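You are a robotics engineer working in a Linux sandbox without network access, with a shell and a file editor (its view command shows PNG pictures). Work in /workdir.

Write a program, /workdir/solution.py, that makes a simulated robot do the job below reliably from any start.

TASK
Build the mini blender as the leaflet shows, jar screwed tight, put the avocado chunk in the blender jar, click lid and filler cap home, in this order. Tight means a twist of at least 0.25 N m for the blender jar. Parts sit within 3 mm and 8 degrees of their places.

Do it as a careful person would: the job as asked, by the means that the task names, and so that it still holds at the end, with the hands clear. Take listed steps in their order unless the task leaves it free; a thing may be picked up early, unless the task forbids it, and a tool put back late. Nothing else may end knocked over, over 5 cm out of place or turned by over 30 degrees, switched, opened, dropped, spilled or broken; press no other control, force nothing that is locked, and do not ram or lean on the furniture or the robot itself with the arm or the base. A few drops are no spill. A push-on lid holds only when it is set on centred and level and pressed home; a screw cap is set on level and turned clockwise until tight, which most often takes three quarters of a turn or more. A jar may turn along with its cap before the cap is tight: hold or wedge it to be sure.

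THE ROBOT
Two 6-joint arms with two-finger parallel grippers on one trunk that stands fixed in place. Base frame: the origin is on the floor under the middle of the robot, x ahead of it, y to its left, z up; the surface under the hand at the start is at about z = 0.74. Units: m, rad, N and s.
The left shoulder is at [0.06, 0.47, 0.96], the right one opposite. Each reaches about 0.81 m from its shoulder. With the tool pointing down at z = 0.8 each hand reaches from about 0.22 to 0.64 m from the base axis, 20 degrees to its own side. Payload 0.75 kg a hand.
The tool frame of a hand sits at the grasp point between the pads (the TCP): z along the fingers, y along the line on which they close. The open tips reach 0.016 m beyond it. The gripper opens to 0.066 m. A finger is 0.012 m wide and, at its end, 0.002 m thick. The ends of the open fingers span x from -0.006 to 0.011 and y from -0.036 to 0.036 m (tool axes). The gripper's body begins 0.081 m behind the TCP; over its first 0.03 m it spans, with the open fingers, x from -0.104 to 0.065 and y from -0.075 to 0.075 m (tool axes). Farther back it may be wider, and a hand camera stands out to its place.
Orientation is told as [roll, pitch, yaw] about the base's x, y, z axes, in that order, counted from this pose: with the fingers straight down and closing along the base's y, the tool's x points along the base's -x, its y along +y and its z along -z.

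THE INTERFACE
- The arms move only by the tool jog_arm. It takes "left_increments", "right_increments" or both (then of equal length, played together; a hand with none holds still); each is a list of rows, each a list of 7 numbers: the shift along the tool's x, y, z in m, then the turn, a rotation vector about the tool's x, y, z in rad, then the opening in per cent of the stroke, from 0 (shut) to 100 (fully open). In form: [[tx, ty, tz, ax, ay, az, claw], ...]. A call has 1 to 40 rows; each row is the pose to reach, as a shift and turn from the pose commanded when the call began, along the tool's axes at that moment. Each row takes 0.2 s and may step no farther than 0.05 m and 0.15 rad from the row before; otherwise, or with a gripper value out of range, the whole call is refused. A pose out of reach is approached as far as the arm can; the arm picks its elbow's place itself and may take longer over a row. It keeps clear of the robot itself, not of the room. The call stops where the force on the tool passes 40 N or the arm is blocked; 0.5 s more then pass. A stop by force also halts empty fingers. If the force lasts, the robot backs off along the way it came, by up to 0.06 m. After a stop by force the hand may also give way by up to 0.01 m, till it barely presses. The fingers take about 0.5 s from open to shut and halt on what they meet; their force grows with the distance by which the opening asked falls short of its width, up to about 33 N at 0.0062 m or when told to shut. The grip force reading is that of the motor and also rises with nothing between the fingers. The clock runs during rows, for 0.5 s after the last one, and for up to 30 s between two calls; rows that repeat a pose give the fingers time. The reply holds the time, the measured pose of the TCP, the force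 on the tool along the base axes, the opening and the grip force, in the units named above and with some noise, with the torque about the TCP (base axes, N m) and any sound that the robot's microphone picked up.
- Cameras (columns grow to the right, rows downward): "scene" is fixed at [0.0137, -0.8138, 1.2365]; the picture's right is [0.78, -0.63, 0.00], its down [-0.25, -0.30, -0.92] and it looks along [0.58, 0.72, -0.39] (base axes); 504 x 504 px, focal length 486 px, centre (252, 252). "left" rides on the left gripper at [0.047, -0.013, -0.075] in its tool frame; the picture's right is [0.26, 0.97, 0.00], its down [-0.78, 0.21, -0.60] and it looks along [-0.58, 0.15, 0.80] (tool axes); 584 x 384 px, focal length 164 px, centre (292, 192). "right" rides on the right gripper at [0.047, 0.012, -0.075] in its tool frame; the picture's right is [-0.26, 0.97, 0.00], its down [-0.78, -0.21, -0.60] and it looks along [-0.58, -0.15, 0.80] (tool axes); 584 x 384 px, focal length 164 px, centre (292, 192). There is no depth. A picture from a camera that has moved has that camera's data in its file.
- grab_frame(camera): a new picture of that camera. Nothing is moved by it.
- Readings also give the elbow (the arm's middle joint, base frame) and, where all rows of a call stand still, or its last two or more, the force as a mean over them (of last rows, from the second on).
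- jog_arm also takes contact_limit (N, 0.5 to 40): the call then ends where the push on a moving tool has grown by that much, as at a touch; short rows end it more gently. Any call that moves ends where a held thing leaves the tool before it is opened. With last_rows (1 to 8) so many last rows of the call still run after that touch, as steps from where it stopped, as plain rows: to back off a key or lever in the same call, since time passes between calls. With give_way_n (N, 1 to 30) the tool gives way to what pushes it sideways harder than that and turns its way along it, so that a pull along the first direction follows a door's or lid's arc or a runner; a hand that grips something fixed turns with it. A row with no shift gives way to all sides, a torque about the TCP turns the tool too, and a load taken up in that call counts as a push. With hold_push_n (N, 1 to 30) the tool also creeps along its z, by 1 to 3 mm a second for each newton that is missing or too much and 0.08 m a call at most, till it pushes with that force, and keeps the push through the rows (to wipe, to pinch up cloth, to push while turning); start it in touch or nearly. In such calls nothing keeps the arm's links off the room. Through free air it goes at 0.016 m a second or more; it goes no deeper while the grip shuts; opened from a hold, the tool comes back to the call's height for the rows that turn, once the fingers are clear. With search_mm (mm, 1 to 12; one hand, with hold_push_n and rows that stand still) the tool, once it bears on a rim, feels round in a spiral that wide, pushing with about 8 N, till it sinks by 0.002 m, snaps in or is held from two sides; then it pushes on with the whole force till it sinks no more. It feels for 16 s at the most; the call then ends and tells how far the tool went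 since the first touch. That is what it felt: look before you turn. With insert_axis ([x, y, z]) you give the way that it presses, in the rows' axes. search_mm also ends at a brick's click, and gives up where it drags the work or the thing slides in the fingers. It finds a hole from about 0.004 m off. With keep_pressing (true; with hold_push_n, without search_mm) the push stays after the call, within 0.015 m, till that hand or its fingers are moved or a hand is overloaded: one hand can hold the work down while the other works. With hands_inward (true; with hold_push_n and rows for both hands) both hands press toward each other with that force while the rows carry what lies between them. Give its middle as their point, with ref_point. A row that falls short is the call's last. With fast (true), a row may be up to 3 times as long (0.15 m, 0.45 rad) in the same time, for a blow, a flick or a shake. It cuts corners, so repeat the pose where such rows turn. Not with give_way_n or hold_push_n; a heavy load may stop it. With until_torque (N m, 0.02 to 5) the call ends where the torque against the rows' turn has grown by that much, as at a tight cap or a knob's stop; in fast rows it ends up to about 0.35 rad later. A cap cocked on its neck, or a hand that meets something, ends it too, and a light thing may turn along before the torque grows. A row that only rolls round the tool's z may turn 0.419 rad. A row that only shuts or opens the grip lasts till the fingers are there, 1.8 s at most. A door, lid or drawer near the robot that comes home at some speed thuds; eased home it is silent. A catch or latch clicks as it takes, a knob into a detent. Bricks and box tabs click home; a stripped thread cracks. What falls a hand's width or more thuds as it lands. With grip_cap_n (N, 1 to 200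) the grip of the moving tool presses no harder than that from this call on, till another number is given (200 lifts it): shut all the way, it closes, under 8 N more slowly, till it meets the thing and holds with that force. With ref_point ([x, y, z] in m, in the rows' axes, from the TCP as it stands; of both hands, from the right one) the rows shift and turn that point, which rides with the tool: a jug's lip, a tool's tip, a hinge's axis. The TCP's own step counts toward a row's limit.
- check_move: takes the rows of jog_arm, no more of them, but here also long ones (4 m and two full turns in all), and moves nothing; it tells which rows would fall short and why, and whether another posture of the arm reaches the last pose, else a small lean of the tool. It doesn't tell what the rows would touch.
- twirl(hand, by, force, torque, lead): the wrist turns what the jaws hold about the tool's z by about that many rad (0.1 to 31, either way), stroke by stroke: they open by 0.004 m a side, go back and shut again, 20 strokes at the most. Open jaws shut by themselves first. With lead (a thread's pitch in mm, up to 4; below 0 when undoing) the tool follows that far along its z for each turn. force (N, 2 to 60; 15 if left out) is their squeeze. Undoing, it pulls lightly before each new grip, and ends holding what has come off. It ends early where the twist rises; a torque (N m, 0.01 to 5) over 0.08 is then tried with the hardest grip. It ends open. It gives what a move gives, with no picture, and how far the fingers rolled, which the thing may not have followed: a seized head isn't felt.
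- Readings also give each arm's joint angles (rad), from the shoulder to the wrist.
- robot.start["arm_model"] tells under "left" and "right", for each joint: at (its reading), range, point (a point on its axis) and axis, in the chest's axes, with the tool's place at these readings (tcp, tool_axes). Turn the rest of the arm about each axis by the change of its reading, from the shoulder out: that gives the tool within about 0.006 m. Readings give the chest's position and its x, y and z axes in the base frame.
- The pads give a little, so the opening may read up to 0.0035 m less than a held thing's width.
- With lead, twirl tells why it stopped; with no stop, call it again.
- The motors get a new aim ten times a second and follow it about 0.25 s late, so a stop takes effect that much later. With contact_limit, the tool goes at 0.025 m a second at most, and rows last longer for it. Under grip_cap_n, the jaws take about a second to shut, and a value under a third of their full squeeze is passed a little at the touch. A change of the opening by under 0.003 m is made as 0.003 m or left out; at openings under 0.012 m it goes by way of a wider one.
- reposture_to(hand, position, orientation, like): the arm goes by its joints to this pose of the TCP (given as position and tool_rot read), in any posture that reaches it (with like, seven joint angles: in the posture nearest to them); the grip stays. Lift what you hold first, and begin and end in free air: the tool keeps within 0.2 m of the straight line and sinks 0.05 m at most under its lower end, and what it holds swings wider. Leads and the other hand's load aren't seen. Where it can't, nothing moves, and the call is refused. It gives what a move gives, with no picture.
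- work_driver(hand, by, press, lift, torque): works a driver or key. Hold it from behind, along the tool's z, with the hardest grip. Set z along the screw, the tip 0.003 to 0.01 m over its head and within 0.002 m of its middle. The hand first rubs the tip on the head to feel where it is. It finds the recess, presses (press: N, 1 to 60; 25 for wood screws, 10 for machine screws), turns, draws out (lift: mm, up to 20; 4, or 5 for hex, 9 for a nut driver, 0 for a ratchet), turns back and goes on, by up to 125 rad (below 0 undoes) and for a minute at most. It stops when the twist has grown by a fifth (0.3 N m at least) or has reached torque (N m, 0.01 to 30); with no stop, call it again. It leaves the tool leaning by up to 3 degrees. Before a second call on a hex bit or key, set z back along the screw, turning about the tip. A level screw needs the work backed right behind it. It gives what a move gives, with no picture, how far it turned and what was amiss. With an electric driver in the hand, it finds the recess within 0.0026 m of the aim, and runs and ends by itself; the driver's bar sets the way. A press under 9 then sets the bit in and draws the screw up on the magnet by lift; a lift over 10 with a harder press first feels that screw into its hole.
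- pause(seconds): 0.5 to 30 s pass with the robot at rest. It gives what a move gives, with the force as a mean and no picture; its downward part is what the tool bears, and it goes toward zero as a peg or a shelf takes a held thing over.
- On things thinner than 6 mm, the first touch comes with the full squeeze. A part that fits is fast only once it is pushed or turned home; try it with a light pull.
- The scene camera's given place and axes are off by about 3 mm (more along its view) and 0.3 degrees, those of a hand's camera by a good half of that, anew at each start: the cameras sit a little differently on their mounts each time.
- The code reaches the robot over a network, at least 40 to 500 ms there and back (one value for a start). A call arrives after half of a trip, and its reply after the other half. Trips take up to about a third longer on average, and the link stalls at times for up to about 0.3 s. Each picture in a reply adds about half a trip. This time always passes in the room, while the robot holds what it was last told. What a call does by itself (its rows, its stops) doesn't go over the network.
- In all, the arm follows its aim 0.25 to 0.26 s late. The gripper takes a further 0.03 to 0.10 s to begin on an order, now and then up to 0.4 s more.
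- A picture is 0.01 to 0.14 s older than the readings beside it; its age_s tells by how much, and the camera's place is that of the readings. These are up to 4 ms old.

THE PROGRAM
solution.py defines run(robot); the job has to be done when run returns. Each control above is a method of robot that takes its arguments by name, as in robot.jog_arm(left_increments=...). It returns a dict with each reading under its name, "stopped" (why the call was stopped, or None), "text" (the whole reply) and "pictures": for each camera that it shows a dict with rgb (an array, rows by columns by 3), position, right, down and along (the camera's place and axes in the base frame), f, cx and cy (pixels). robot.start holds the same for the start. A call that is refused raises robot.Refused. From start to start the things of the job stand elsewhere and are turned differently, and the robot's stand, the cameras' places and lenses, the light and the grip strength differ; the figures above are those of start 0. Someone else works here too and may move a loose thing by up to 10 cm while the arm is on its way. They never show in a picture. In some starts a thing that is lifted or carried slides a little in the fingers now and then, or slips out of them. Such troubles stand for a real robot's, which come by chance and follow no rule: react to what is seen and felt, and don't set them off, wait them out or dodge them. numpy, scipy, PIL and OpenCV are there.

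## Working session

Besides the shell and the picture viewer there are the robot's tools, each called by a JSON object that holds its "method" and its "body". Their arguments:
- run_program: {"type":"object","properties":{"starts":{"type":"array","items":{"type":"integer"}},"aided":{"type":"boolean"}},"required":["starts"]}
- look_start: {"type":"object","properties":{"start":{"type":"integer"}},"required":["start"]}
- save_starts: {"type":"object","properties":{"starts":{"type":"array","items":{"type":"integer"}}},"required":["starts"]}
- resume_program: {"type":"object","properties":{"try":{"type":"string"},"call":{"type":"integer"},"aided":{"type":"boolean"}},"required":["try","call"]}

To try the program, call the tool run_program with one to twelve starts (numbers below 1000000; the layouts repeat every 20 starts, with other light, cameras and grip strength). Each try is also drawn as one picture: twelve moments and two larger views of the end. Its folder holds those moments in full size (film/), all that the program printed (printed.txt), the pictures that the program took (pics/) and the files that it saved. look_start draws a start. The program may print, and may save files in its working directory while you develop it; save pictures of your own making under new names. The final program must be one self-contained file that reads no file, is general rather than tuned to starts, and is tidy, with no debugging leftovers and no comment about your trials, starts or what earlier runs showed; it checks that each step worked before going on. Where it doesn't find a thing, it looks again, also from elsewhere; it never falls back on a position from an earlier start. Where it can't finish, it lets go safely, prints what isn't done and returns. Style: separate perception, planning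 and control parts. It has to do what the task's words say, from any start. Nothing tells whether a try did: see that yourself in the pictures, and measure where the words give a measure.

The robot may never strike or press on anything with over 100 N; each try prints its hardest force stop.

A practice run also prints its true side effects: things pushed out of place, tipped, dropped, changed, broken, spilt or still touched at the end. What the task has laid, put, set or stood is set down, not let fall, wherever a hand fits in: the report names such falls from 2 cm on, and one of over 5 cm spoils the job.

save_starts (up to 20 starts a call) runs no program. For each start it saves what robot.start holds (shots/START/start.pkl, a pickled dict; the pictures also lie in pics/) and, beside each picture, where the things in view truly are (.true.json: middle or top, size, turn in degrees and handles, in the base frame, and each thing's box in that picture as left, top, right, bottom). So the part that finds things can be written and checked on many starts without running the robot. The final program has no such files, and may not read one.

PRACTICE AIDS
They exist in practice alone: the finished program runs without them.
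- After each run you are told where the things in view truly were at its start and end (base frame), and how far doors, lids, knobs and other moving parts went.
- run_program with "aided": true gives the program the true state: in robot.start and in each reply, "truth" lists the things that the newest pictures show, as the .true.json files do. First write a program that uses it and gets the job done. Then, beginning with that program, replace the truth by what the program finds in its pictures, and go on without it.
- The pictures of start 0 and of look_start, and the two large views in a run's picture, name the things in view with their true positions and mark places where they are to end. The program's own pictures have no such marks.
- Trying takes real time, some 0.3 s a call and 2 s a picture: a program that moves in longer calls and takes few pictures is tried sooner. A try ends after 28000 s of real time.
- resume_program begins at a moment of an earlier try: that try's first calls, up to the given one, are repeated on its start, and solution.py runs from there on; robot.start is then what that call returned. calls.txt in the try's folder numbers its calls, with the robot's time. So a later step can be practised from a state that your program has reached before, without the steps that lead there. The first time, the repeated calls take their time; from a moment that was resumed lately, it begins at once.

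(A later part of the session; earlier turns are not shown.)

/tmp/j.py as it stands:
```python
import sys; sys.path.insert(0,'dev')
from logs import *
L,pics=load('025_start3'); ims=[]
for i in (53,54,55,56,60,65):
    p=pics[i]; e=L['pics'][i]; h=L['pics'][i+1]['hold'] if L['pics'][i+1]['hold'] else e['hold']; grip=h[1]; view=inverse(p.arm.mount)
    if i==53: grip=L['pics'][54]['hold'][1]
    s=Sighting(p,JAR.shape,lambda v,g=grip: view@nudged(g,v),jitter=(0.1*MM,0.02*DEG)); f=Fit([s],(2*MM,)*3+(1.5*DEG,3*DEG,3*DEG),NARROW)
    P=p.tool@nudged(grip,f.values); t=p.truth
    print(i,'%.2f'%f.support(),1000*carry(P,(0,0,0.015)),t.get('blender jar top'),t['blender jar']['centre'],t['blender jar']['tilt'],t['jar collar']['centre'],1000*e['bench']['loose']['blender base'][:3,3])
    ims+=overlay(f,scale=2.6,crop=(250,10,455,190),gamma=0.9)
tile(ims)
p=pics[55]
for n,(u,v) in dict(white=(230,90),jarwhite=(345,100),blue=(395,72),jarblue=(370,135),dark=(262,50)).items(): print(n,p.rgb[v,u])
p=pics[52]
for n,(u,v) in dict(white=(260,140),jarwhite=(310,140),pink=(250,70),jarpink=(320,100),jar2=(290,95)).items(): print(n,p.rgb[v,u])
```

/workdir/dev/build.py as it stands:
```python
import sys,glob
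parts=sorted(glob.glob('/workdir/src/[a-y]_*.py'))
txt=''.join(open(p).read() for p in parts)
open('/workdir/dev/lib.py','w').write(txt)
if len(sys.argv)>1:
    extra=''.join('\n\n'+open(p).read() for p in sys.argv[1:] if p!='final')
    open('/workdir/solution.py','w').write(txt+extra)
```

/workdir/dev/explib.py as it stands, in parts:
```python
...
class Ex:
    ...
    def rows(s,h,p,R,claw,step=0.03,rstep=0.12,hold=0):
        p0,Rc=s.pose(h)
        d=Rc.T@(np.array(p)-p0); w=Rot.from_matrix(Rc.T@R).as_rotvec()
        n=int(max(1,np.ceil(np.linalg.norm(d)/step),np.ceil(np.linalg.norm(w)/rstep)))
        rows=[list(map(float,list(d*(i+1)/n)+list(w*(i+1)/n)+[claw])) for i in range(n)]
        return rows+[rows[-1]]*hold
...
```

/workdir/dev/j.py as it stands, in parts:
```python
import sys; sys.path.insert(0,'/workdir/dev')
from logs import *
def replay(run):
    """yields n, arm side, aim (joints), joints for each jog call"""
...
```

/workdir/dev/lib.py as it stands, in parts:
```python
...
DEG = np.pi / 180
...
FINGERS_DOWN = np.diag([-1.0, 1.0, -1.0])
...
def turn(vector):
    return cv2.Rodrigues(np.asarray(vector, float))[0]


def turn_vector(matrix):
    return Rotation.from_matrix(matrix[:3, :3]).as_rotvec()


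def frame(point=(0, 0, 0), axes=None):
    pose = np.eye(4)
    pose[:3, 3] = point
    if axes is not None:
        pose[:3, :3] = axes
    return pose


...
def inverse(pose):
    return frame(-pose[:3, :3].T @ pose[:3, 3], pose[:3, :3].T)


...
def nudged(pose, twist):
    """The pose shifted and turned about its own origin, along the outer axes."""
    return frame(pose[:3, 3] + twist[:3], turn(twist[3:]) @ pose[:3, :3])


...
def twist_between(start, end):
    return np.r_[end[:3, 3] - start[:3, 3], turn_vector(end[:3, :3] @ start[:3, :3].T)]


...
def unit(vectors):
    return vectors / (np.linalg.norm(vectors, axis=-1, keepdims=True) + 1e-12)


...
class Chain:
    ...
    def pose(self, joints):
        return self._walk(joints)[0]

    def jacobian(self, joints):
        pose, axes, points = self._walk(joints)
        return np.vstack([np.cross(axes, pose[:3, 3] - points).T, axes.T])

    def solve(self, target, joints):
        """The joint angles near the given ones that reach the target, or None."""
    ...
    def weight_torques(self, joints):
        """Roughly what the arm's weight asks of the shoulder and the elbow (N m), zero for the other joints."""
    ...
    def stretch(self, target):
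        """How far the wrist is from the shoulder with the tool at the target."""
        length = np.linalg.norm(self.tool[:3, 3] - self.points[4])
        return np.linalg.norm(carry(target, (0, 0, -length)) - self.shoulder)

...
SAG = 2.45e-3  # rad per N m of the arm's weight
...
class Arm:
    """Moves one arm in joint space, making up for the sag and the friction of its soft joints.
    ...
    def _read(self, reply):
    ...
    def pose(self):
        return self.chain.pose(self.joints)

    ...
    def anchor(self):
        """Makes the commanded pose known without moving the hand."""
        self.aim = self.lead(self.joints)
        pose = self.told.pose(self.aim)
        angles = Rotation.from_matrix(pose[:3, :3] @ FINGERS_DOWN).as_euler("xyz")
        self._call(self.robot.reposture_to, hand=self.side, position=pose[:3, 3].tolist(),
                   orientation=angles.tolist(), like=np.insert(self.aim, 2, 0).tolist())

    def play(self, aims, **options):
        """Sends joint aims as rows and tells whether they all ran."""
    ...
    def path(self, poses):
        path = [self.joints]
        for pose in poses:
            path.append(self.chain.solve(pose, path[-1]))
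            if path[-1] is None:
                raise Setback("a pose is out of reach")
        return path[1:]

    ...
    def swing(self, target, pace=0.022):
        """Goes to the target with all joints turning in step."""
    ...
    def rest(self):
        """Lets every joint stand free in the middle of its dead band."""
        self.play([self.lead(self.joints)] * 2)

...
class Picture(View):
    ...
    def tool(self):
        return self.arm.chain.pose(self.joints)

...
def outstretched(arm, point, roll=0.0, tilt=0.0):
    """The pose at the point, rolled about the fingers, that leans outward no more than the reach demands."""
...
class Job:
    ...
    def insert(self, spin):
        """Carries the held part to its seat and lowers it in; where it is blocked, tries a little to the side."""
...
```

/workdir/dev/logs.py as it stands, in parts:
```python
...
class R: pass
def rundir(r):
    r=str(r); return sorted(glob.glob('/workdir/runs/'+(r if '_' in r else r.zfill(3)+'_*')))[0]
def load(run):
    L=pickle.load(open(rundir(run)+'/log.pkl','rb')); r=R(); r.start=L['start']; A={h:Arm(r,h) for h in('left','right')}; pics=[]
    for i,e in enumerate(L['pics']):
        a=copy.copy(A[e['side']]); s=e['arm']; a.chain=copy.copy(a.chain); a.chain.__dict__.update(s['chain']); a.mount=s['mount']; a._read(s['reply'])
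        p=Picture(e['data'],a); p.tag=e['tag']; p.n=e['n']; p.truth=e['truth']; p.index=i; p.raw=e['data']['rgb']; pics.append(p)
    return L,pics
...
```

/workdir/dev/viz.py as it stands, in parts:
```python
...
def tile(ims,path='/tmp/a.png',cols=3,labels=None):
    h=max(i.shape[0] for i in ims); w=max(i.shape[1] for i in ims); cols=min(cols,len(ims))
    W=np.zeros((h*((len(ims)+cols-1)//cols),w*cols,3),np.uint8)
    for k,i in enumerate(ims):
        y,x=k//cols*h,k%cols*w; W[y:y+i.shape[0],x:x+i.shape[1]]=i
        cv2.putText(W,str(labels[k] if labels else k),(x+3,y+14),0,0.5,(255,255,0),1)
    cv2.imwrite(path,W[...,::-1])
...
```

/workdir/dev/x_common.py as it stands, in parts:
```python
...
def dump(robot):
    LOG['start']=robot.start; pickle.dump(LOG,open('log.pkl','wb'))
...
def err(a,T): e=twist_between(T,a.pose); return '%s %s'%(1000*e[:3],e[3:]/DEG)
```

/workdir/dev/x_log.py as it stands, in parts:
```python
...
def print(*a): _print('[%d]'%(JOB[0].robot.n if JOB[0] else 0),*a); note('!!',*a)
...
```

View /tmp/a.png

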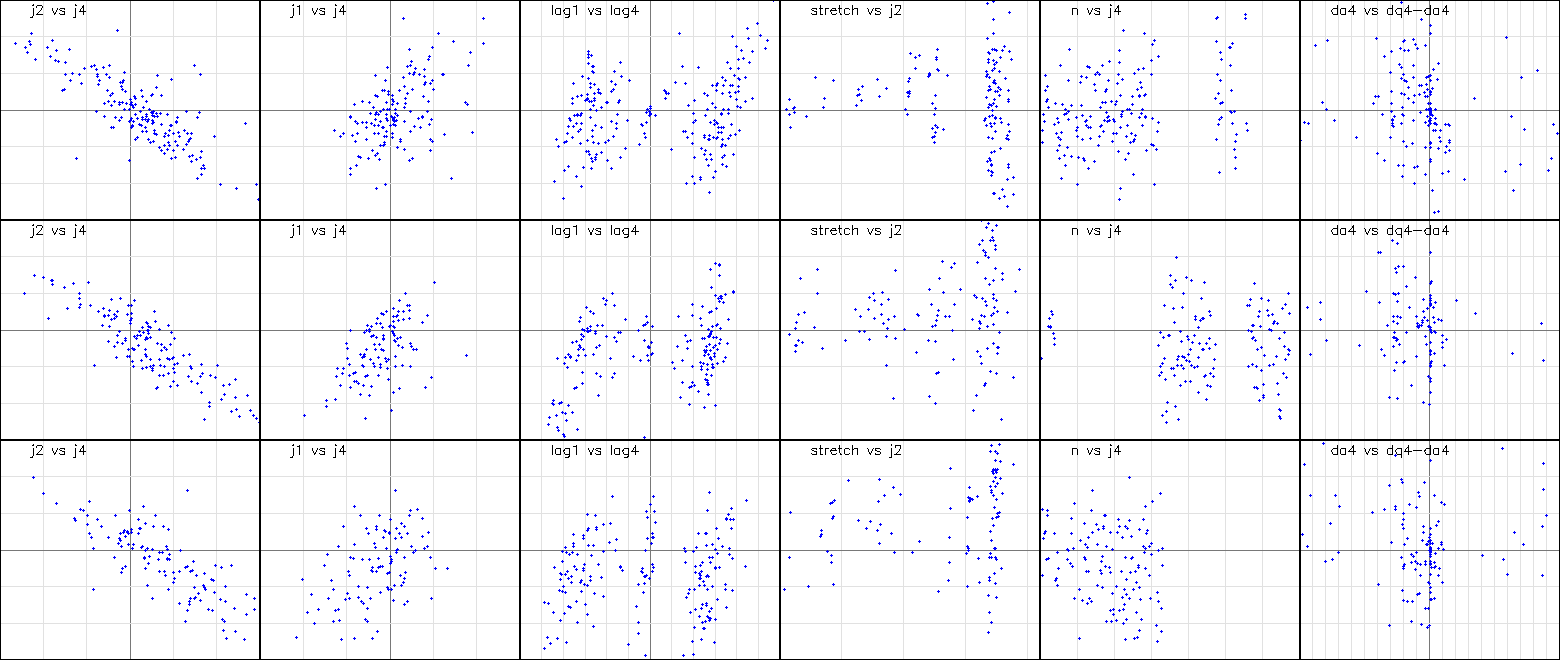

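```bash
cd /workdir && cat > /tmp/s.py <<'EOF'
import sys; sys.path.insert(0,'/workdir/dev')
from j import *
E=[e for e in replay('028_start2') if e['side']=='left']
for e in E:
    if 84<e['n']<150:
        ch=e['arm'].told; J=ch.jacobian(e['aim']); lag=1000*(e['aim']+SAG*e['tq']-e['joints'])
        print(e['n'],e['k'][0],e['rows'],'da',(1000*(e['aim']-e['last']))[[1,2,4]].round(),'dq',(1000*(e['joints']-e['before']))[[1,2,4]].round(),'lag',lag[[1,2,4]].round(),'el %.2f F%.0f'%(e['joints'][2],e['force'][2]))
EOF
python3 /tmp/s.py | sed 's/  */ /g; s/\[ /[/g; s/\. / /g; s/\.\]/]/g'
```

```text
85 j 5 da [10 51 -52] dq [8 53 -57] lag [14 5 -0] el 0.78 F1
87 j 2 da [4 4 -8] dq [0 7 -9] lag [18 3 1] el 0.78 F1
88 j 2 da [-39 -12 -0] dq [-2 -6 0] lag [-20 -4 0] el 0.78 F-2
89 j 2 da [39 15 1] dq [-1 9 -4] lag [20 2 6] el 0.79 F1
90 j 2 da [-21 -11 -4] dq [1 -7 3] lag [-2 -2 -2] el 0.78 F-1
91 j 2 da [21 12 4] dq [3 10 0] lag [17 0 1] el 0.79 F0
92 j 2 da [-38 -15 -1] dq [-0 -18 3] lag [-21 3 -3] el 0.77 F-2
93 j 4 da [39 18 -5] dq [-0 21 -12] lag [18 0 4] el 0.79 F1
94 j 3 da [4 -9 -10] dq [11 -14 2] lag [11 5 -8] el 0.78 F0
95 j 4 da [-34 21 -10] dq [-2 9 -7] lag [-20 17 -11] el 0.79 F0
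96 j 5 da [42 5 -10] dq [-0 11 -17] lag [22 11 -3] el 0.80 F11
97 j 3 da [6 3 6] dq [-1 3 -2] lag [29 11 5] el 0.80 F8
99 j 3 da [10 9 -1] dq [-1 4 -4] lag [39 17 8] el 0.80 F15
100 j 3 da [10 10 -2] dq [-2 7 -8] lag [51 20 13] el 0.81 F19
101 j 3 da [9 13 -6] dq [4 5 -9] lag [56 27 16] el 0.82 F20
102 j 3 da [-28 -13 -14] dq [-1 2 -0] lag [29 12 3] el 0.82 F10
103 j 2 da [-31 -12 -2] dq [-0 -0 0] lag [-1 1 1] el 0.82 F-3
104 j 3 da [0 0 0] dq [-0 -0 2] lag [-1 1 -0] el 0.82 F-1
105 j 5 da [-38 -34 49] dq [-19 -33 51] lag [-21 0 -2] el 0.79 F-2
106 j 3 da [0 0 0] dq [-2 -0 -0] lag [-19 1 -2] el 0.79 F-2
107 j 2 da [38 17 -5] dq [10 5 -0] lag [9 12 -7] el 0.79 F-0
108 j 2 da [-42 7 -6] dq [-9 0 -7] lag [-24 19 -6] el 0.79 F-1
109 j 2 da [1 -2 5] dq [-5 14 -8] lag [-17 3 6] el 0.80 F-1
110 j 4 da [40 9 -16] dq [7 5 -11] lag [15 7 1] el 0.81 F2
111 j 3 da [4 6 -10] dq [-2 8 -8] lag [21 5 -0] el 0.82 F11
112 j 3 da [7 11 0] dq [-0 -0 1] lag [27 16 -1] el 0.82 F10
113 j 3 da [32 18 6] dq [-5 9 -9] lag [64 25 13] el 0.83 F25
114 j 3 da [-36 -9 -13] dq [-0 1 -1] lag [27 15 1] el 0.83 F12
115 j 2 da [-30 -13 -2] dq [0 -1 1] lag [-2 3 -2] el 0.83 F-1
116 j 4 da [-30 -27 33] dq [-18 -13 25] lag [-15 -11 6] el 0.81 F-2
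117 j 4 da [-17 -24 36] dq [-14 -31 43] lag [-18 -3 -2] el 0.78 F-2
118 j 3 da [0 0 0] dq [-3 -1 -1] lag [-14 -3 -1] el 0.78 F-1
120 j 26 da [-702 1311 -453] dq [-717 1297 -452] lag [-11 9 -2] el 2.08 F-1
121 j 6 da [182 47 -208] dq [164 51 -211] lag [9 3 1] el 2.13 F1
123 j 3 da [0 0 0] dq [1 0 0] lag [9 3 1] el 2.13 F1
124 j 4 da [47 -1 -51] dq [47 -1 -47] lag [9 2 -2] el 2.13 F1
125 j 7 da [53 1 -54] dq [51 1 -51] lag [12 2 -6] el 2.13 F1
126 j 3 da [0 0 0] dq [0 0 -8] lag [12 1 2] el 2.13 F4
128 j 6 da [-110 -8 89] dq [-85 -3 90] lag [-13 -3 1] el 2.13 F-3
129 j 6 da [-181 -55 237] dq [-184 -50 234] lag [-12 -7 4] el 2.08 F-3
130 j 21 da [684 -1149 481] dq [666 -1144 479] lag [18 -11 7] el 0.93 F0
131 j 5 da [52 67 -109] dq [48 56 -103] lag [22 0 1] el 0.99 F0
133 j 5 da [25 12 -36] dq [28 13 -38] lag [18 -1 3] el 1.00 F1
135 j 2 da [5 -10 -9] dq [8 -7 -2] lag [15 -4 -4] el 1.00 F0
136 j 4 da [6 17 -10] dq [5 5 -10] lag [16 8 -3] el 1.00 F2
137 j 4 da [6 2 -8] dq [4 2 -7] lag [19 8 -4] el 1.00 F4
138 j 4 da [7 1 -8] dq [6 1 -10] lag [20 8 -2] el 1.00 F2
139 j 4 da [7 1 -8] dq [1 4 -13] lag [25 5 3] el 1.01 F9
140 j 3 da [2 7 -2] dq [-0 0 2] lag [27 12 -1] el 1.01 F11
142 j 3 da [10 5 2] dq [0 -0 1] lag [37 18 0] el 1.01 F15
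143 j 3 da [10 5 1] dq [0 2 -5] lag [47 21 6] el 1.01 F20
144 j 3 da [-20 -9 -5] dq [-0 1 -2] lag [27 11 3] el 1.01 F10
145 j 2 da [-28 -11 -2] dq [1 -2 1] lag [-2 1 -0] el 1.01 F4
146 j 3 da [0 0 0] dq [-1 1 0] lag [-1 1 -0] el 1.01 F-0
147 j 5 da [-52 -18 48] dq [-37 -16 38] lag [-16 -1 9] el 1.00 F-1
148 j 3 da [0 0 0] dq [-1 -4 7] lag [-15 3 2] el 0.99 F-2
149 j 2 da [-13 46 -31] dq [-11 44 -33] lag [-18 5 3] el 1.03 F-1
```

```bash
cd /workdir && cat > dev/ikfit.py <<'EOF'
import sys; sys.path.insert(0,'/workdir/dev')
from logs import *
def rod(axis,ang):
    K=np.array([[0,-axis[2],axis[1]],[axis[2],0,-axis[0]],[-axis[1],axis[0],0]])
    return np.eye(3)+np.sin(ang)[:,None,None]*K+(1-np.cos(ang))[:,None,None]*(K@K)
def fk(ch,Q):
    n=len(Q); Rm=np.tile(np.eye(3),(n,1,1)); t=np.zeros((n,3)); ax=[]; pt=[]
    for k in range(6):
        ax.append(Rm@ch.axes[k]); pt.append(Rm@ch.points[k]+t); Rm=Rm@rod(ch.axes[k],Q[:,k]-ch.home[k]); t=pt[-1]-Rm@ch.points[k]
    p=Rm@ch.tool[:3,3]+t; ax=np.stack(ax,2); pt=np.stack(pt,2)
    return p,Rm@ch.tool[:3,:3],np.concatenate([np.cross(ax,p[:,:,None]-pt,axis=1),ax],1)
def data(run,side,lo,hi):
    L=pickle.load(open(rundir(run)+'/log.pkl','rb')); r=R(); r.start=L['start']; a=Arm(r,side); out=[]
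    for n,tag,k,kw,rep in L['calls']:
        if 'time_s' not in rep or not(side+'_increments' in kw or kw.get('hand')==side): continue
        before=a.joints.copy(); rows=[]
        if k=='reposture_to': a.aim=np.delete(kw['like'],2); P=a.told.pose(a.aim); base=P
        else:
            base=P; rows=[base@frame(row[:3],turn(row[3:6])) for row in kw[side+'_increments']]; P=rows[-1]
            for T in rows: a.aim=a.told.solve(T,a.aim)
        a._read(rep)
        if lo<=n<=hi: out.append(dict(n=n,base=base,rows=rows,aim=a.aim.copy(),joints=a.joints.copy(),before=before,F=a.force.copy(),tq=a.told.weight_torques(a.joints),claw=a.width))
    return a.told,out
def sim(ch,D,lam,w,tp,tr,its,sub,tail=0):
    n=len(lam); Q=np.tile(D[0]['aim'],(n,1)); out=[Q.copy()]; W=np.c_[np.ones((n,3)),np.outer(w,np.ones(3))]
    for e in D[1:]:
        if not e['rows']: Q=np.tile(e['aim'],(n,1))
        last=e['base']; targets=[]
        for T in e['rows']:
            st=twist_between(last,T); targets+=[nudged(last,st*(k+1)/sub) for k in range(sub)]; last=T
        for T in targets+targets[-1:]*tail:
            live=np.arange(n)
            for it in range(int(its.max())):
                p,Rm,J=fk(ch,Q[live]); M=T[:3,:3]@Rm.transpose(0,2,1); err=np.c_[T[:3,3]-p,0.5*np.c_[M[:,2,1]-M[:,1,2],M[:,0,2]-M[:,2,0],M[:,1,0]-M[:,0,1]]]
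                go=((np.linalg.norm(err[:,:3],axis=1)>tp[live])|(np.linalg.norm(err[:,3:],axis=1)>tr[live]))&(it<its[live])
                live=live[go]
                if not len(live): break
                J=J[go]*W[live][:,:,None]; err=err[go]*W[live]
                Q[live]+=(J.transpose(0,2,1)@np.linalg.solve(J@J.transpose(0,2,1)+lam[live,None,None]**2*np.eye(6),err[...,None]))[...,0]
        out.append(Q.copy())
    return np.array(out)
if __name__=='__main__':
    ch,D=data('028_start2','left',70,245); ok=np.array([abs(e['F'][2])<5 and len(e['rows'])>0 for e in D]); Jm=np.array([e['joints'] for e in D]); A=np.array([e['aim'] for e in D])
    np.set_printoptions(precision=3); print('plain',1000*np.std((A-Jm)[ok],0))
    rng=np.random.default_rng(0); n=400; lu=lambda a,b:np.exp(rng.uniform(np.log(a),np.log(b),n))
    for sub in (1,2):
        lam,w,tp,tr,its=lu(.01,.2),lu(.1,1),lu(.4e-3,2.5e-3),lu(2e-3,30e-3),rng.choice([3,8,20],n)
        S=sim(ch,D,lam,w,tp,tr,its,sub); res=1000*np.std((S-Jm[:,None])[ok],0)
        for k in np.argsort(res[:,4])[:7]: print(sub,'lam %.3f w %.2f tp %.2f tr %.1f its %d'%(lam[k],w[k],1000*tp[k],1000*tr[k],its[k]),res[k,[0,3,4,5]])
EOF
time python3 dev/ikfit.py
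```

```text
plain [ 1.774 15.674  6.722  2.224  4.555  2.93 ]
1 lam 0.015 w 0.19 tp 0.44 tr 16.6 its 3 [1.773 2.209 4.529 2.913]
1 lam 0.013 w 0.29 tp 0.42 tr 6.2 its 20 [1.773 2.214 4.531 2.919]
1 lam 0.012 w 0.14 tp 0.46 tr 29.7 its 8 [1.773 2.201 4.535 2.955]
1 lam 0.011 w 0.38 tp 0.41 tr 10.4 its 8 [1.773 2.215 4.536 2.921]
1 lam 0.017 w 0.26 tp 0.45 tr 7.9 its 20 [1.772 2.206 4.539 2.959]
1 lam 0.123 w 0.95 tp 0.45 tr 20.5 its 20 [1.775 2.218 4.544 2.899]
1 lam 0.110 w 0.93 tp 0.42 tr 2.1 its 20 [1.774 2.215 4.552 2.9  ]
2 lam 0.029 w 0.73 tp 1.46 tr 9.0 its 8 [1.716 2.151 4.413 2.86 ]
2 lam 0.017 w 0.58 tp 1.17 tr 24.4 its 20 [1.726 2.18  4.5   2.876]
2 lam 0.017 w 0.28 tp 1.50 tr 9.4 its 3 [1.716 2.15  4.501 2.865]
2 lam 0.011 w 0.20 tp 1.05 tr 24.9 its 3 [1.74  2.197 4.503 2.898]
2 lam 0.019 w 0.29 tp 1.06 tr 17.6 its 20 [1.74  2.196 4.505 2.896]
2 lam 0.012 w 0.50 tp 1.07 tr 6.4 its 8 [1.739 2.199 4.506 2.9  ]
2 lam 0.015 w 0.42 tp 1.06 tr 5.4 its 8 [1.739 2.199 4.506 2.899]
real	0m11.103s
user	0m11.206s
sys	0m0.073s
```

```bash
cd /workdir && cat > /tmp/s.py <<'EOF'
import sys; sys.path.insert(0,'/workdir/dev')
from ikfit import *
np.set_printoptions(precision=2)
X=[];Y=[]
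for run,side in (('028_start2','left'),('028_start7','left'),('028_start9','left'),('028_start10','left'),('028_start4','left')):
    ch,D=data(run,side,70,330)
    for p,e in zip(D,D[1:]):
        if not e['rows'] or abs(e['F'][2])>4 or ch.stretch(e['rows'][-1])<0.54: continue
        Ji=np.linalg.inv(ch.jacobian(e['aim'])); T=e['rows'][-1]; r=e['joints']-e['aim']; f={}
        for q in (0.5,1,2): f['quant%s'%q]=(Ji[:,:3]@(np.round(T[:3,3]*1000/q)*q/1000-T[:3,3]))[4]
        seq=[e['base']]+e['rows']; st=[twist_between(a,b) for a,b in zip(seq,seq[1:])]; lastst=next((s for s in st[::-1] if np.abs(s).max()>1e-9),np.zeros(6)); dq=Ji@lastst
        for k in (1,2,4): f['last%d'%k]=dq[k]; f['sgn%d'%k]=np.sign(dq[k]); f['tot%d'%k]=np.clip((e['aim']-p['aim'])[k],-.05,.05)
        f['prev']=(p['joints']-p['aim'])[4]; f['prev2']=(p['joints']-p['aim'])[2]; f['lag1']=r[1]; f['Fz']=e['F'][2]; f['n']=e['n']; f['rows']=len(e['rows'])
        rad=unit((T[:3,3]-ch.shoulder)*(1,1,0)); f['Fr']=e['F']@rad
        X.append(list(f.values())); Y.append(r[4])
X=np.array(X);Y=np.array(Y); print(len(Y),Y.std()*1000)
for k,nm in enumerate(f): print(nm,'%.2f'%np.corrcoef(X[:,k],Y)[0,1],end='; ')
c=np.linalg.lstsq(np.c_[X,np.ones(len(Y))],Y,rcond=None)[0]; print('\n',np.std(Y-np.c_[X,np.ones(len(Y))]@c)*1000)
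EOF
python3 /tmp/s.py
```

```text
369 5.187574265383564
quant0.5 -0.02; quant1 0.03; quant2 -0.09; last1 -0.10; sgn1 -0.09; tot1 -0.16; last2 0.15; sgn2 0.17; tot2 0.20; last4 -0.28; sgn4 -0.30; tot4 -0.26; prev 0.37; prev2 -0.34; lag1 0.20; Fz 0.04; n -0.01; rows -0.19; Fr 0.08; 
 3.6694591284607463
```

```bash
cd /workdir && cat > dev/x8.py <<'EOF'
import pickle
def run(robot):
    a=Arm(robot,'left'); a.anchor(); out=[]
    T=outstretched(a,np.array([0.367,-0.039,0.92]),0,12*DEG); a.swing(T); a.rest()
    def step(tag,aims):
        a.play(aims); out.append((tag,a.aim.copy(),a.joints.copy(),a.told.weight_torques(a.joints),a.force.copy()))
    q0=a.aim.copy(); e=np.eye(6)
    for k in range(6): step('zero',[q0]*2)
    for k in range(6): step('tiny',[q0+1e-5*e[5]*(k+1)]*2)
    for k in [1,2,3,4,5,6,7,8,7,6,5,4,3,2,1,0]: step('wrist',[q0+1.5e-3*k*e[4]]*2)
    for k in [1,2,3,4,5,6,5,4,3,2,1,0]: step('yaw',[q0+1e-3*k*e[0]]*2)
    for k in [1,-1,1,-1,1,0,-1,0]: step('flip',[q0+12e-3*k*e[1]]*2)
    for k in [1,-1,1,-1,0]: step('flip8',[q0+12e-3*k*e[1]]*8)
    for k in [1,-1,1,-1,0]: q=a.aim; step('slow',[q+(q0+12e-3*k*e[1]-q)*s for s in np.r_[np.linspace(0.125,1,8),1]])
    for k in range(1,14): step('down',[q0+3e-3*k*e[1]]*2)
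    pickle.dump(out,open('out.pkl','wb'))
EOF
python3 dev/build.py dev/x8.py
```

```text
(no output)
```

{"method": "run_program", "body": {"starts": [2], "aided": true}}

```text
start 2: the program ran to its end; ended at 104 s after 74 calls; force stops 0; side effects: none; picture: runs/029_start2/film.png
truly, at the start (base frame, m): jar collar middle [0.4, 0.097, 0.762], turned -30.0 degrees; spindle plate middle [0.495, 0.202, 0.758], turned -70.0 degrees; sealing ring middle [0.487, 0.095, 0.748], turned -90.0 degrees; drive coupling middle [0.32, 0.087, 0.751], turned -90.0 degrees; speed knob middle [0.357, 0.296, 0.748], turned 0.0 degrees; blunt beater middle [0.378, 0.223, 0.753], turned -179.0 degrees; blender jar middle [0.457, -0.323, 0.799], turned -96.0 degrees; avocado chunk middle [0.332, -0.224, 0.757], turned 109.0 degrees; blender jar top [0.455, -0.338, 0.759], turned 84.0 degrees; jar lid middle [0.36, -0.334, 0.755], turned -96.0 degrees; filler cap middle [0.28, -0.336, 0.754], turned -96.0 degrees; mini blender base middle [0.445, -0.078, 0.782], turned -90.0 degrees; blue drying tray middle [0.405, 0.147, 0.747], turned -90.0 degrees; pink drying tray middle [0.385, -0.286, 0.746], turned -96.0 degrees
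truly, at the end (base frame, m): jar collar middle [0.4, 0.097, 0.762], turned -30.0 degrees; spindle plate middle [0.495, 0.202, 0.758], turned -70.0 degrees; sealing ring middle [0.487, 0.095, 0.748], turned -90.0 degrees; drive coupling middle [0.32, 0.087, 0.751], turned -90.0 degrees; speed knob middle [0.357, 0.296, 0.748], turned 0.0 degrees; blunt beater middle [0.378, 0.223, 0.753], turned -179.0 degrees; blender jar middle [0.457, -0.323, 0.799], turned -96.0 degrees; avocado chunk middle [0.332, -0.224, 0.757], turned 109.0 degrees; blender jar top [0.455, -0.338, 0.759], turned 84.0 degrees; jar lid middle [0.36, -0.334, 0.755], turned -96.0 degrees; filler cap middle [0.28, -0.336, 0.754], turned -96.0 degrees; mini blender base middle [0.445, -0.078, 0.782], turned -90.0 degrees; blue drying tray middle [0.405, 0.147, 0.747], turned -90.0 degrees; pink drying tray middle [0.385, -0.286, 0.746], turned -96.0 degrees; yellow t-shirt middle [0.621, 0.183, 0.771], its own corners (two of the hem, then the upper outer ends) [[0.701, 0.187, 0.741], [0.629, 0.179, 0.741], [0.573, 0.281, 0.741], [0.677, 0.106, 0.741]], the middle of its top edge [0.538, 0.206, 0.746], 21% lying open
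```

```bash
cd /workdir && python3 - <<'EOF' | sed 's/  */ /g; s/\[ /[/g; s/\. / /g; s/\.\]/]/g'
import pickle,numpy as np
np.set_printoptions(precision=1,suppress=True,linewidth=200)
o=pickle.load(open('runs/029_start2/out.pkl','rb')); a0,j0=o[0][1:3]; print(j0,o[0][3],1000*(a0-j0))
for t,a,j,tq,F in o: print(t,'%.1f'%(1000*(a-a0)[np.abs(a-a0).argmax()]),1000*(j-j0))
EOF
```

```text
[1 0.8 0.8 -0 1.3 0 ] [0 9.8 4.2 0 0 0 ] [-0 -25.2 0.1 0 -9.5 -0.5]
zero 0.0 [0 0 0 0 0 0]
zero 0.0 [0 -0.2 -0.1 0 0 0 ]
zero 0.0 [-0.1 -0.1 -0.9 -0 0.3 -0 ]
zero 0.0 [-0.1 -0.2 -1 -0 0.3 -0 ]
zero 0.0 [-0.1 -0.6 -1.7 -0 1.3 -0 ]
zero 0.0 [0.2 -0.1 -3.2 -1.2 1.7 0.2]
tiny 0.0 [0.3 -0.3 -3.2 -1.2 1.8 0.2]
tiny 0.0 [0.3 -1.2 -2.7 -1.2 1.9 0.2]
tiny 0.0 [0.3 -1.3 -2.7 -1.2 2 0.2]
tiny 0.0 [0.4 -1.4 -2.8 -1.2 2 0.2]
tiny 0.0 [0.4 -1.4 -2.8 -1.5 2 0.3]
tiny 0.1 [0.4 -1.4 -2.8 -1.5 2 0.3]
wrist 1.5 [0.4 -1 -4.3 -1.8 2.2 0.3]
wrist 3.0 [0.5 -1.1 -2.6 -1.8 1.9 0.3]
wrist 4.5 [0.7 -1.2 7.4 -1.9 -2.9 -0.3]
wrist 6.0 [0.7 -1.7 9.2 -1.9 -4.6 -0.3]
wrist 7.5 [0.7 -1.8 9.2 -1.9 -4.6 -0.3]
wrist 9.0 [0.6 -1.7 12.3 -1.9 -6.8 -0.3]
wrist 10.5 [0 -1.7 7.6 0 5.6 0 ]
wrist 12.0 [0.1 -2 7 0 7 0 ]
wrist 10.5 [0.3 -3.3 7.3 0.1 6.9 0.1]
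wrist 9.0 [0.2 -3.2 6.5 0.1 7.2 0.1]
wrist 7.5 [-0.4 -3.2 0.6 2.4 7.2 -1.6]
wrist 6.0 [-0.5 -3 0.6 2.4 7.2 -1.7]
wrist 4.5 [-0.4 -3.1 0.5 2.1 7.2 -1.6]
wrist 3.0 [-0.5 -3.4 0.2 2.1 6.7 -1.6]
wrist 1.5 [-0.4 -2.9 7.5 -3.2 -6.9 -1.8]
wrist 0.0 [-0.4 -3.5 8.9 -3.2 -7.4 -1.8]
yaw 1.0 [-0.4 -3.1 7.5 -3.2 -6.9 -1.8]
yaw 2.0 [0.9 -3.4 7.2 -3.4 -7 0.6]
yaw 3.0 [1.1 -3.3 6.4 -3.5 -6.8 1.3]
yaw 4.0 [3.7 -3.6 7.3 -3.1 -8.9 2.8]
yaw 5.0 [4.6 -3.7 7.2 -4.6 -8.8 3.2]
yaw 6.0 [5.4 -3.7 7.2 -4.6 -8.8 4.8]
yaw 5.0 [5.4 -3.7 7.2 -4.6 -8.8 4.8]
yaw 4.0 [5.7 -3.8 7.3 -4.5 -8.8 4.9]
yaw 3.0 [5.7 -3.8 7.3 -4.5 -8.8 4.9]
yaw 2.0 [5.7 -3.8 7.3 -4.5 -8.8 4.9]
yaw 1.0 [5.7 -4.3 7.5 -4.5 -8.7 4.9]
yaw 0.0 [5.5 -4.3 7.5 -4.6 -8.7 4.9]
flip 12.0 [4.8 -4.2 7.6 -2.9 -8.7 3.2]
flip -12.0 [3.7 -4.5 7.3 -1.8 -4.9 1.4]
flip 12.0 [3.5 -3.2 7.4 0.1 -9.1 -0.2]
flip -12.0 [2.1 -1 7.5 2 -8.9 -0.1]
flip 12.0 [2.1 -1.4 11.2 0 -12 0 ]
flip 0.0 [2.2 -0.9 7.5 0 -8.9 0.1]
flip -12.0 [2.2 -1.5 -2.8 0.1 -3 0.1]
flip 0.0 [1.9 -1.1 12.3 -0 -14.9 -0 ]
flip8 12.0 [1.9 -1.3 12.4 -1.8 -11.8 -1.5]
flip8 -12.0 [1.4 -1.8 10.9 0.1 -10.4 -1.5]
flip8 12.0 [-1.2 -1.7 14.4 0.5 -16.6 -3.7]
flip8 -12.0 [-1.7 -2.9 12.6 0.4 -11.9 -3.9]
flip8 0.0 [-1.7 -3.2 12.2 0.4 -10.4 -3.9]
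slow 12.0 [-0.9 -3.3 14.1 0.2 -15.3 -3.6]
slow -12.0 [-1.4 -3.6 3.9 2.4 -3.3 -4 ]
slow 12.0 [-1 -1 7.5 2.1 -6.9 -3.8]
slow -12.0 [-1.8 -0.2 8.7 2.3 -10.2 -4.1]
slow 0.0 [-1.2 -1.6 8.9 2 -7.3 -3.9]
down 3.0 [-0.8 -1.7 12.1 2.1 -15.1 -3.8]
down 6.0 [-0.6 -1.7 14 1.9 -12.2 -3.7]
down 9.0 [-0.6 -1.7 13.9 1.9 -12.2 -3.7]
down 12.0 [-0.7 0.4 4.3 0.2 -4.8 -3.5]
down 15.0 [-0.7 0.5 4.3 0.2 -4.9 -3.5]
down 18.0 [-0.5 0.3 6.2 0.3 -9.9 -3.5]
down 21.0 [-0.6 0.7 6.2 0.2 -10.1 -3.5]
down 24.0 [-0.7 3.8 12.5 0.2 -14.8 -3.5]
down 27.0 [-0.6 7 12 0.3 -15 -3.5]
down 30.0 [-0.3 8.8 17.7 0.3 -17.2 -3.4]
down 33.0 [-0.6 14.7 12.5 0.2 -9.7 -3.5]
down 36.0 [-0.6 15.7 12 0.2 -13.8 -3.5]
down 39.0 [-0.7 15.9 14 0.2 -13.9 -3.5]
```

```bash
cd /workdir && cat > dev/x8.py <<'EOF'
import pickle
def run(robot):
    a=Arm(robot,'left'); a.anchor(); out=[]; rng=np.random.default_rng(0)
    T=outstretched(a,np.array([0.367,-0.039,0.92]),0,12*DEG); a.swing(T); a.rest()
    def step(tag,aims):
        a.play(aims); out.append((tag,a.aim.copy(),a.joints.copy(),a.told.weight_torques(a.joints),a.force.copy()))
    q0=a.aim.copy(); e=np.eye(6); step('zero',[q0]*2)
    for k in np.r_[1:21,19:-1:-1]: step('roll',[q0+2e-3*k*e[5]]*2)
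    for k in rng.uniform(-40,40,24): step('rolljump',[q0+1e-3*k*e[5]]*2)
    step('zero',[q0]*2)
    for k in np.r_[1:11,9:-11:-1,-9:1]: step('ws',[q0+1e-3*k*(e[4]-e[1])]*2)
    for k in rng.uniform(-10,10,20): step('wsjump',[q0+1e-3*k*(e[4]-e[1])]*2)
    step('zero',[q0]*2)
    for k in rng.uniform(-30,30,20): step('wjump',[q0+1e-3*k*e[4]]*2)
    pickle.dump(out,open('out.pkl','wb'))
EOF
python3 dev/build.py dev/x8.py
```

```text
(no output)
```

{"method": "run_program", "body": {"starts": [2], "aided": true}}

```text
start 2: the program ran to its end; ended at 184 s after 150 calls; force stops 0; side effects: none; picture: runs/030_start2/film.png
truly, at the start (base frame, m): jar collar middle [0.4, 0.097, 0.762], turned -30.0 degrees; spindle plate middle [0.495, 0.202, 0.758], turned -70.0 degrees; sealing ring middle [0.487, 0.095, 0.748], turned -90.0 degrees; drive coupling middle [0.32, 0.087, 0.751], turned -90.0 degrees; speed knob middle [0.357, 0.296, 0.748], turned 0.0 degrees; blunt beater middle [0.378, 0.223, 0.753], turned -179.0 degrees; blender jar middle [0.457, -0.323, 0.799], turned -96.0 degrees; avocado chunk middle [0.332, -0.224, 0.757], turned 109.0 degrees; blender jar top [0.455, -0.338, 0.759], turned 84.0 degrees; jar lid middle [0.36, -0.334, 0.755], turned -96.0 degrees; filler cap middle [0.28, -0.336, 0.754], turned -96.0 degrees; mini blender base middle [0.445, -0.078, 0.782], turned -90.0 degrees; blue drying tray middle [0.405, 0.147, 0.747], turned -90.0 degrees; pink drying tray middle [0.385, -0.286, 0.746], turned -96.0 degrees
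truly, at the end (base frame, m): jar collar middle [0.4, 0.097, 0.762], turned -30.0 degrees; spindle plate middle [0.495, 0.202, 0.758], turned -70.0 degrees; sealing ring middle [0.487, 0.095, 0.748], turned -90.0 degrees; drive coupling middle [0.32, 0.087, 0.751], turned -90.0 degrees; speed knob middle [0.357, 0.296, 0.748], turned 0.0 degrees; blunt beater middle [0.378, 0.223, 0.753], turned -179.0 degrees; blender jar middle [0.457, -0.323, 0.799], turned -96.0 degrees; avocado chunk middle [0.332, -0.224, 0.757], turned 109.0 degrees; blender jar top [0.455, -0.338, 0.759], turned 84.0 degrees; jar lid middle [0.36, -0.334, 0.755], turned -96.0 degrees; filler cap middle [0.28, -0.336, 0.754], turned -96.0 degrees; mini blender base middle [0.445, -0.078, 0.782], turned -90.0 degrees; blue drying tray middle [0.405, 0.147, 0.747], turned -90.0 degrees; pink drying tray middle [0.385, -0.286, 0.746], turned -96.0 degrees; yellow t-shirt middle [0.621, 0.183, 0.771], its own corners (two of the hem, then the upper outer ends) [[0.701, 0.187, 0.741], [0.629, 0.179, 0.741], [0.573, 0.281, 0.741], [0.677, 0.106, 0.741]], the middle of its top edge [0.538, 0.206, 0.746], 21% lying open
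```

```bash
cd /workdir && python3 - <<'EOF' | sed 's/  */ /g; s/\[ /[/g; s/\. / /g; s/\.\]/]/g'
import pickle,numpy as np
np.set_printoptions(precision=0,suppress=True,linewidth=300)
o=pickle.load(open('runs/030_start2/out.pkl','rb')); a0,j0=o[0][1:3]; print(1000*(a0-j0))
for tag,k,show in (('roll',5,[5]),('rolljump',5,[5]),('ws',4,[4,2,1]),('wsjump',4,[4,2]),('wjump',4,[4,2,3])):
    A=np.array([1000*(a-a0) for t,a,j,tq,F in o if t==tag]); J=np.array([1000*(j-a0) for t,a,j,tq,F in o if t==tag]); J[:,1:3]-=1000*(j0-a0)[1:3]
    print(tag,'aim',A[:,k])
    for s in show: print('  j%d'%s,J[:,s] if s!=k or 'jump' not in tag else ('err',J[:,s]-A[:,s]))
EOF
```

```text
[-0 -25 -3 1 -9 -1]
roll aim [2 4 6 8 10 12 14 16 18 20 22 24 26 28 30 32 34 36 38 40 38 36 34 32 30 28 26 24 22 20 18 16 14 12 10 8 6 4 2 0]
 j5 [1 1 6 6 6 6 6 9 9 9 9 16 24 24 24 24 24 33 33 33 33 33 33 33 33 33 26 25 25 20 20 20 20 20 15 15 8 7 8 3]
rolljump aim [11 -18 -37 -39 25 33 9 18 3 35 25 -40 29 -37 18 -26 29 3 -16 -6 -38 -30 14 12]
 j5 ('err', array([-3., 0., 3., 5., -6., -3., 5., -2., 2., -5., 5., 1., -7., 3., -2., 10., -1., 4., 3., 0., 7., -2., -4., -2]))
ws aim [1 2 3 4 5 6 7 8 9 10 9 8 7 6 5 4 3 2 1 0 -1 -2 -3 -4 -5 -6 -7 -8 -9 -10 -9 -8 -7 -6 -5 -4 -3 -2 -1 0]
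 j4 [-5 -5 -2 -2 -0 1 1 4 4 3 4 4 4 4 4 -1 -1 -1 -2 -2 -2 -4 -5 -7 -8 -9 -10 -13 -13 -14 -14 -14 -15 -15 -10 -10 -10 -10 -9 -8]
 j2 [11 11 11 11 11 9 10 10 9 9 9 8 8 8 7 10 10 10 11 11 11 11 11 11 12 12 12 12 12 12 12 12 15 15 15 14 14 14 13 12]
 j1 [-7 -7 -7 -7 -8 -7 -8 -9 -9 -9 -9 -9 -9 -9 -9 -10 -10 -10 -11 -11 -11 -10 -10 -10 -10 -10 -9 -9 -9 -9 -9 -9 -8 -8 -8 -7 -7 -8 -7 -7]
wsjump aim [2 -2 10 10 4 3 4 -2 -7 4 1 -4 -0 8 9 -3 1 -4 2 -3]
 j4 ('err', array([-9., -6., -14., -9., -3., -2., -3., -1., -1., -6., -2., 1., -3., -11., -12., -5., -6., -1., -6., -2]))
 j2 [13 13 15 14 14 13 12 12 11 12 11 10 10 10 10 13 13 12 12 11]
wjump aim [-7 23 -16 7 -25 20 17 -16 23 -26 -10 -21 -3 18 -16 -27 -6 -18 -25 5]
 j4 ('err', array([9., -7., 7., -2., 8., -0., 2., 11., -10., 4., -11., 9., 3., -12., -6., 2., -6., 5., 4., -5]))
 j2 [-4 5 4 12 6 6 6 6 11 9 11 4 4 8 12 12 12 4 4 4]
 j3 [-1 -1 -1 -1 -1 -1 -1 -1 -2 -1 -3 -3 -3 -3 -3 1 0 1 0 -2]
```

```bash
cd /workdir && cat > /tmp/s.py <<'EOF'
import sys; sys.path.insert(0,'/workdir/dev')
from ikfit import *
np.set_printoptions(precision=2)
S=[]
for run,side in (('028_start2','left'),('028_start7','left'),('028_start9','left'),('028_start10','left'),('028_start4','left')):
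    ch,D=data(run,side,20,330)
    for p,e in zip(D,D[1:]):
        if not e['rows'] or abs(e['F'][2])>4 or ch.stretch(e['rows'][-1])<0.54: continue
        seq=[e['base']]+e['rows']; st=[twist_between(a,b) for a,b in zip(seq,seq[1:])]; lastst=next((s for s in st[::-1] if np.abs(s).max()>1e-9),np.zeros(6))
        S.append((np.linalg.inv(ch.jacobian(e['aim'])),e['rows'][-1],e['joints']-e['aim'],e['base'],lastst))
Y=np.array([s[2] for s in S]); print(len(Y))
def test(name,f):
    X=np.array([s[0]@f(s) for s in S]); print(name,np.array([np.corrcoef(X[:,k],Y[:,k])[0,1] for k in (0,3,4,5)]))
rq=lambda v,q:np.round(v/q)*q
Rr=Rotation
for q in (0.005,0.5*DEG,0.01,DEG,0.02):
    test('eul %.4f'%q,lambda s:np.r_[0,0,0,turn_vector(Rr.from_euler('xyz',rq(Rr.from_matrix(s[1][:3,:3]@FINGERS_DOWN).as_euler('xyz'),q)).as_matrix()@FINGERS_DOWN@s[1][:3,:3].T)])
    test('rv  %.4f'%q,lambda s:np.r_[0,0,0,turn_vector(turn(rq(turn_vector(s[1]),q))@s[1][:3,:3].T)])
    test('quat%.4f'%q,lambda s:np.r_[0,0,0,turn_vector(Rr.from_quat(rq(Rr.from_matrix(s[1][:3,:3]).as_quat(),q)).as_matrix()@s[1][:3,:3].T)])
    test('rel %.4f'%q,lambda s:np.r_[0,0,0,turn_vector(s[3][:3,:3]@turn(rq(turn_vector(inverse(s[3])@s[1]),q))@s[1][:3,:3].T)])
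for c in (0.003,0.01,0.03): test('lagrot %.3f'%c,lambda s:np.r_[0,0,0,-s[4][3:]*min(1,c/(np.linalg.norm(s[4][3:])+1e-9))])
for c in (0.001,0.003,0.01): test('lagpos %.3f'%c,lambda s:np.r_[-s[4][:3]*min(1,c/(np.linalg.norm(s[4][:3])+1e-9)),0,0,0])
EOF
python3 /tmp/s.py
```

```text
369
eul 0.0050 [-0.03 -0.03  0.01 -0.04]
rv  0.0050 [ 0.11  0.09 -0.05  0.04]
quat0.0050 [-0.05 -0.08 -0.03 -0.08]
rel 0.0050 [-0.01  0.04 -0.01 -0.02]
eul 0.0087 [-0.01  0.01 -0.04 -0.03]
rv  0.0087 [ 0.01  0.01  0.06 -0.04]
quat0.0087 [ 0.08 -0.03  0.01  0.03]
rel 0.0087 [ 0.02  0.14 -0.04  0.01]
eul 0.0100 [-0.03  0.11  0.03  0.06]
rv  0.0100 [ 0.08  0.03  0.01 -0.04]
quat0.0100 [0.07 0.05 0.02 0.09]
rel 0.0100 [0.02 0.16 0.1  0.07]
eul 0.0175 [ 0.06  0.04 -0.04  0.07]
rv  0.0175 [-0.13 -0.01 -0.06 -0.07]
quat0.0175 [-0.09 -0.13 -0.03  0.05]
rel 0.0175 [-0.09  0.08 -0.04  0.23]
eul 0.0200 [-0.02  0.02 -0.01  0.08]
rv  0.0200 [-0.11 -0.03  0.03  0.1 ]
quat0.0200 [-0.03 -0.02 -0.03 -0.02]
rel 0.0200 [-0.08  0.11  0.    0.23]
lagrot 0.003 [-0.07  0.43  0.23  0.31]
lagrot 0.010 [-0.14  0.38  0.17  0.28]
lagrot 0.030 [-0.12  0.34  0.13  0.28]
lagpos 0.001 [ 0.48  0.05 -0.    0.02]
lagpos 0.003 [0.43 0.1  0.   0.  ]
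lagpos 0.010 [ 0.44  0.09 -0.06  0.03]
```

```bash
cd /workdir && python3 dev/logs.py 028_start9 63,65,66,69,70,88 "(132,72,452,342)"
```

```text
(no output)
```

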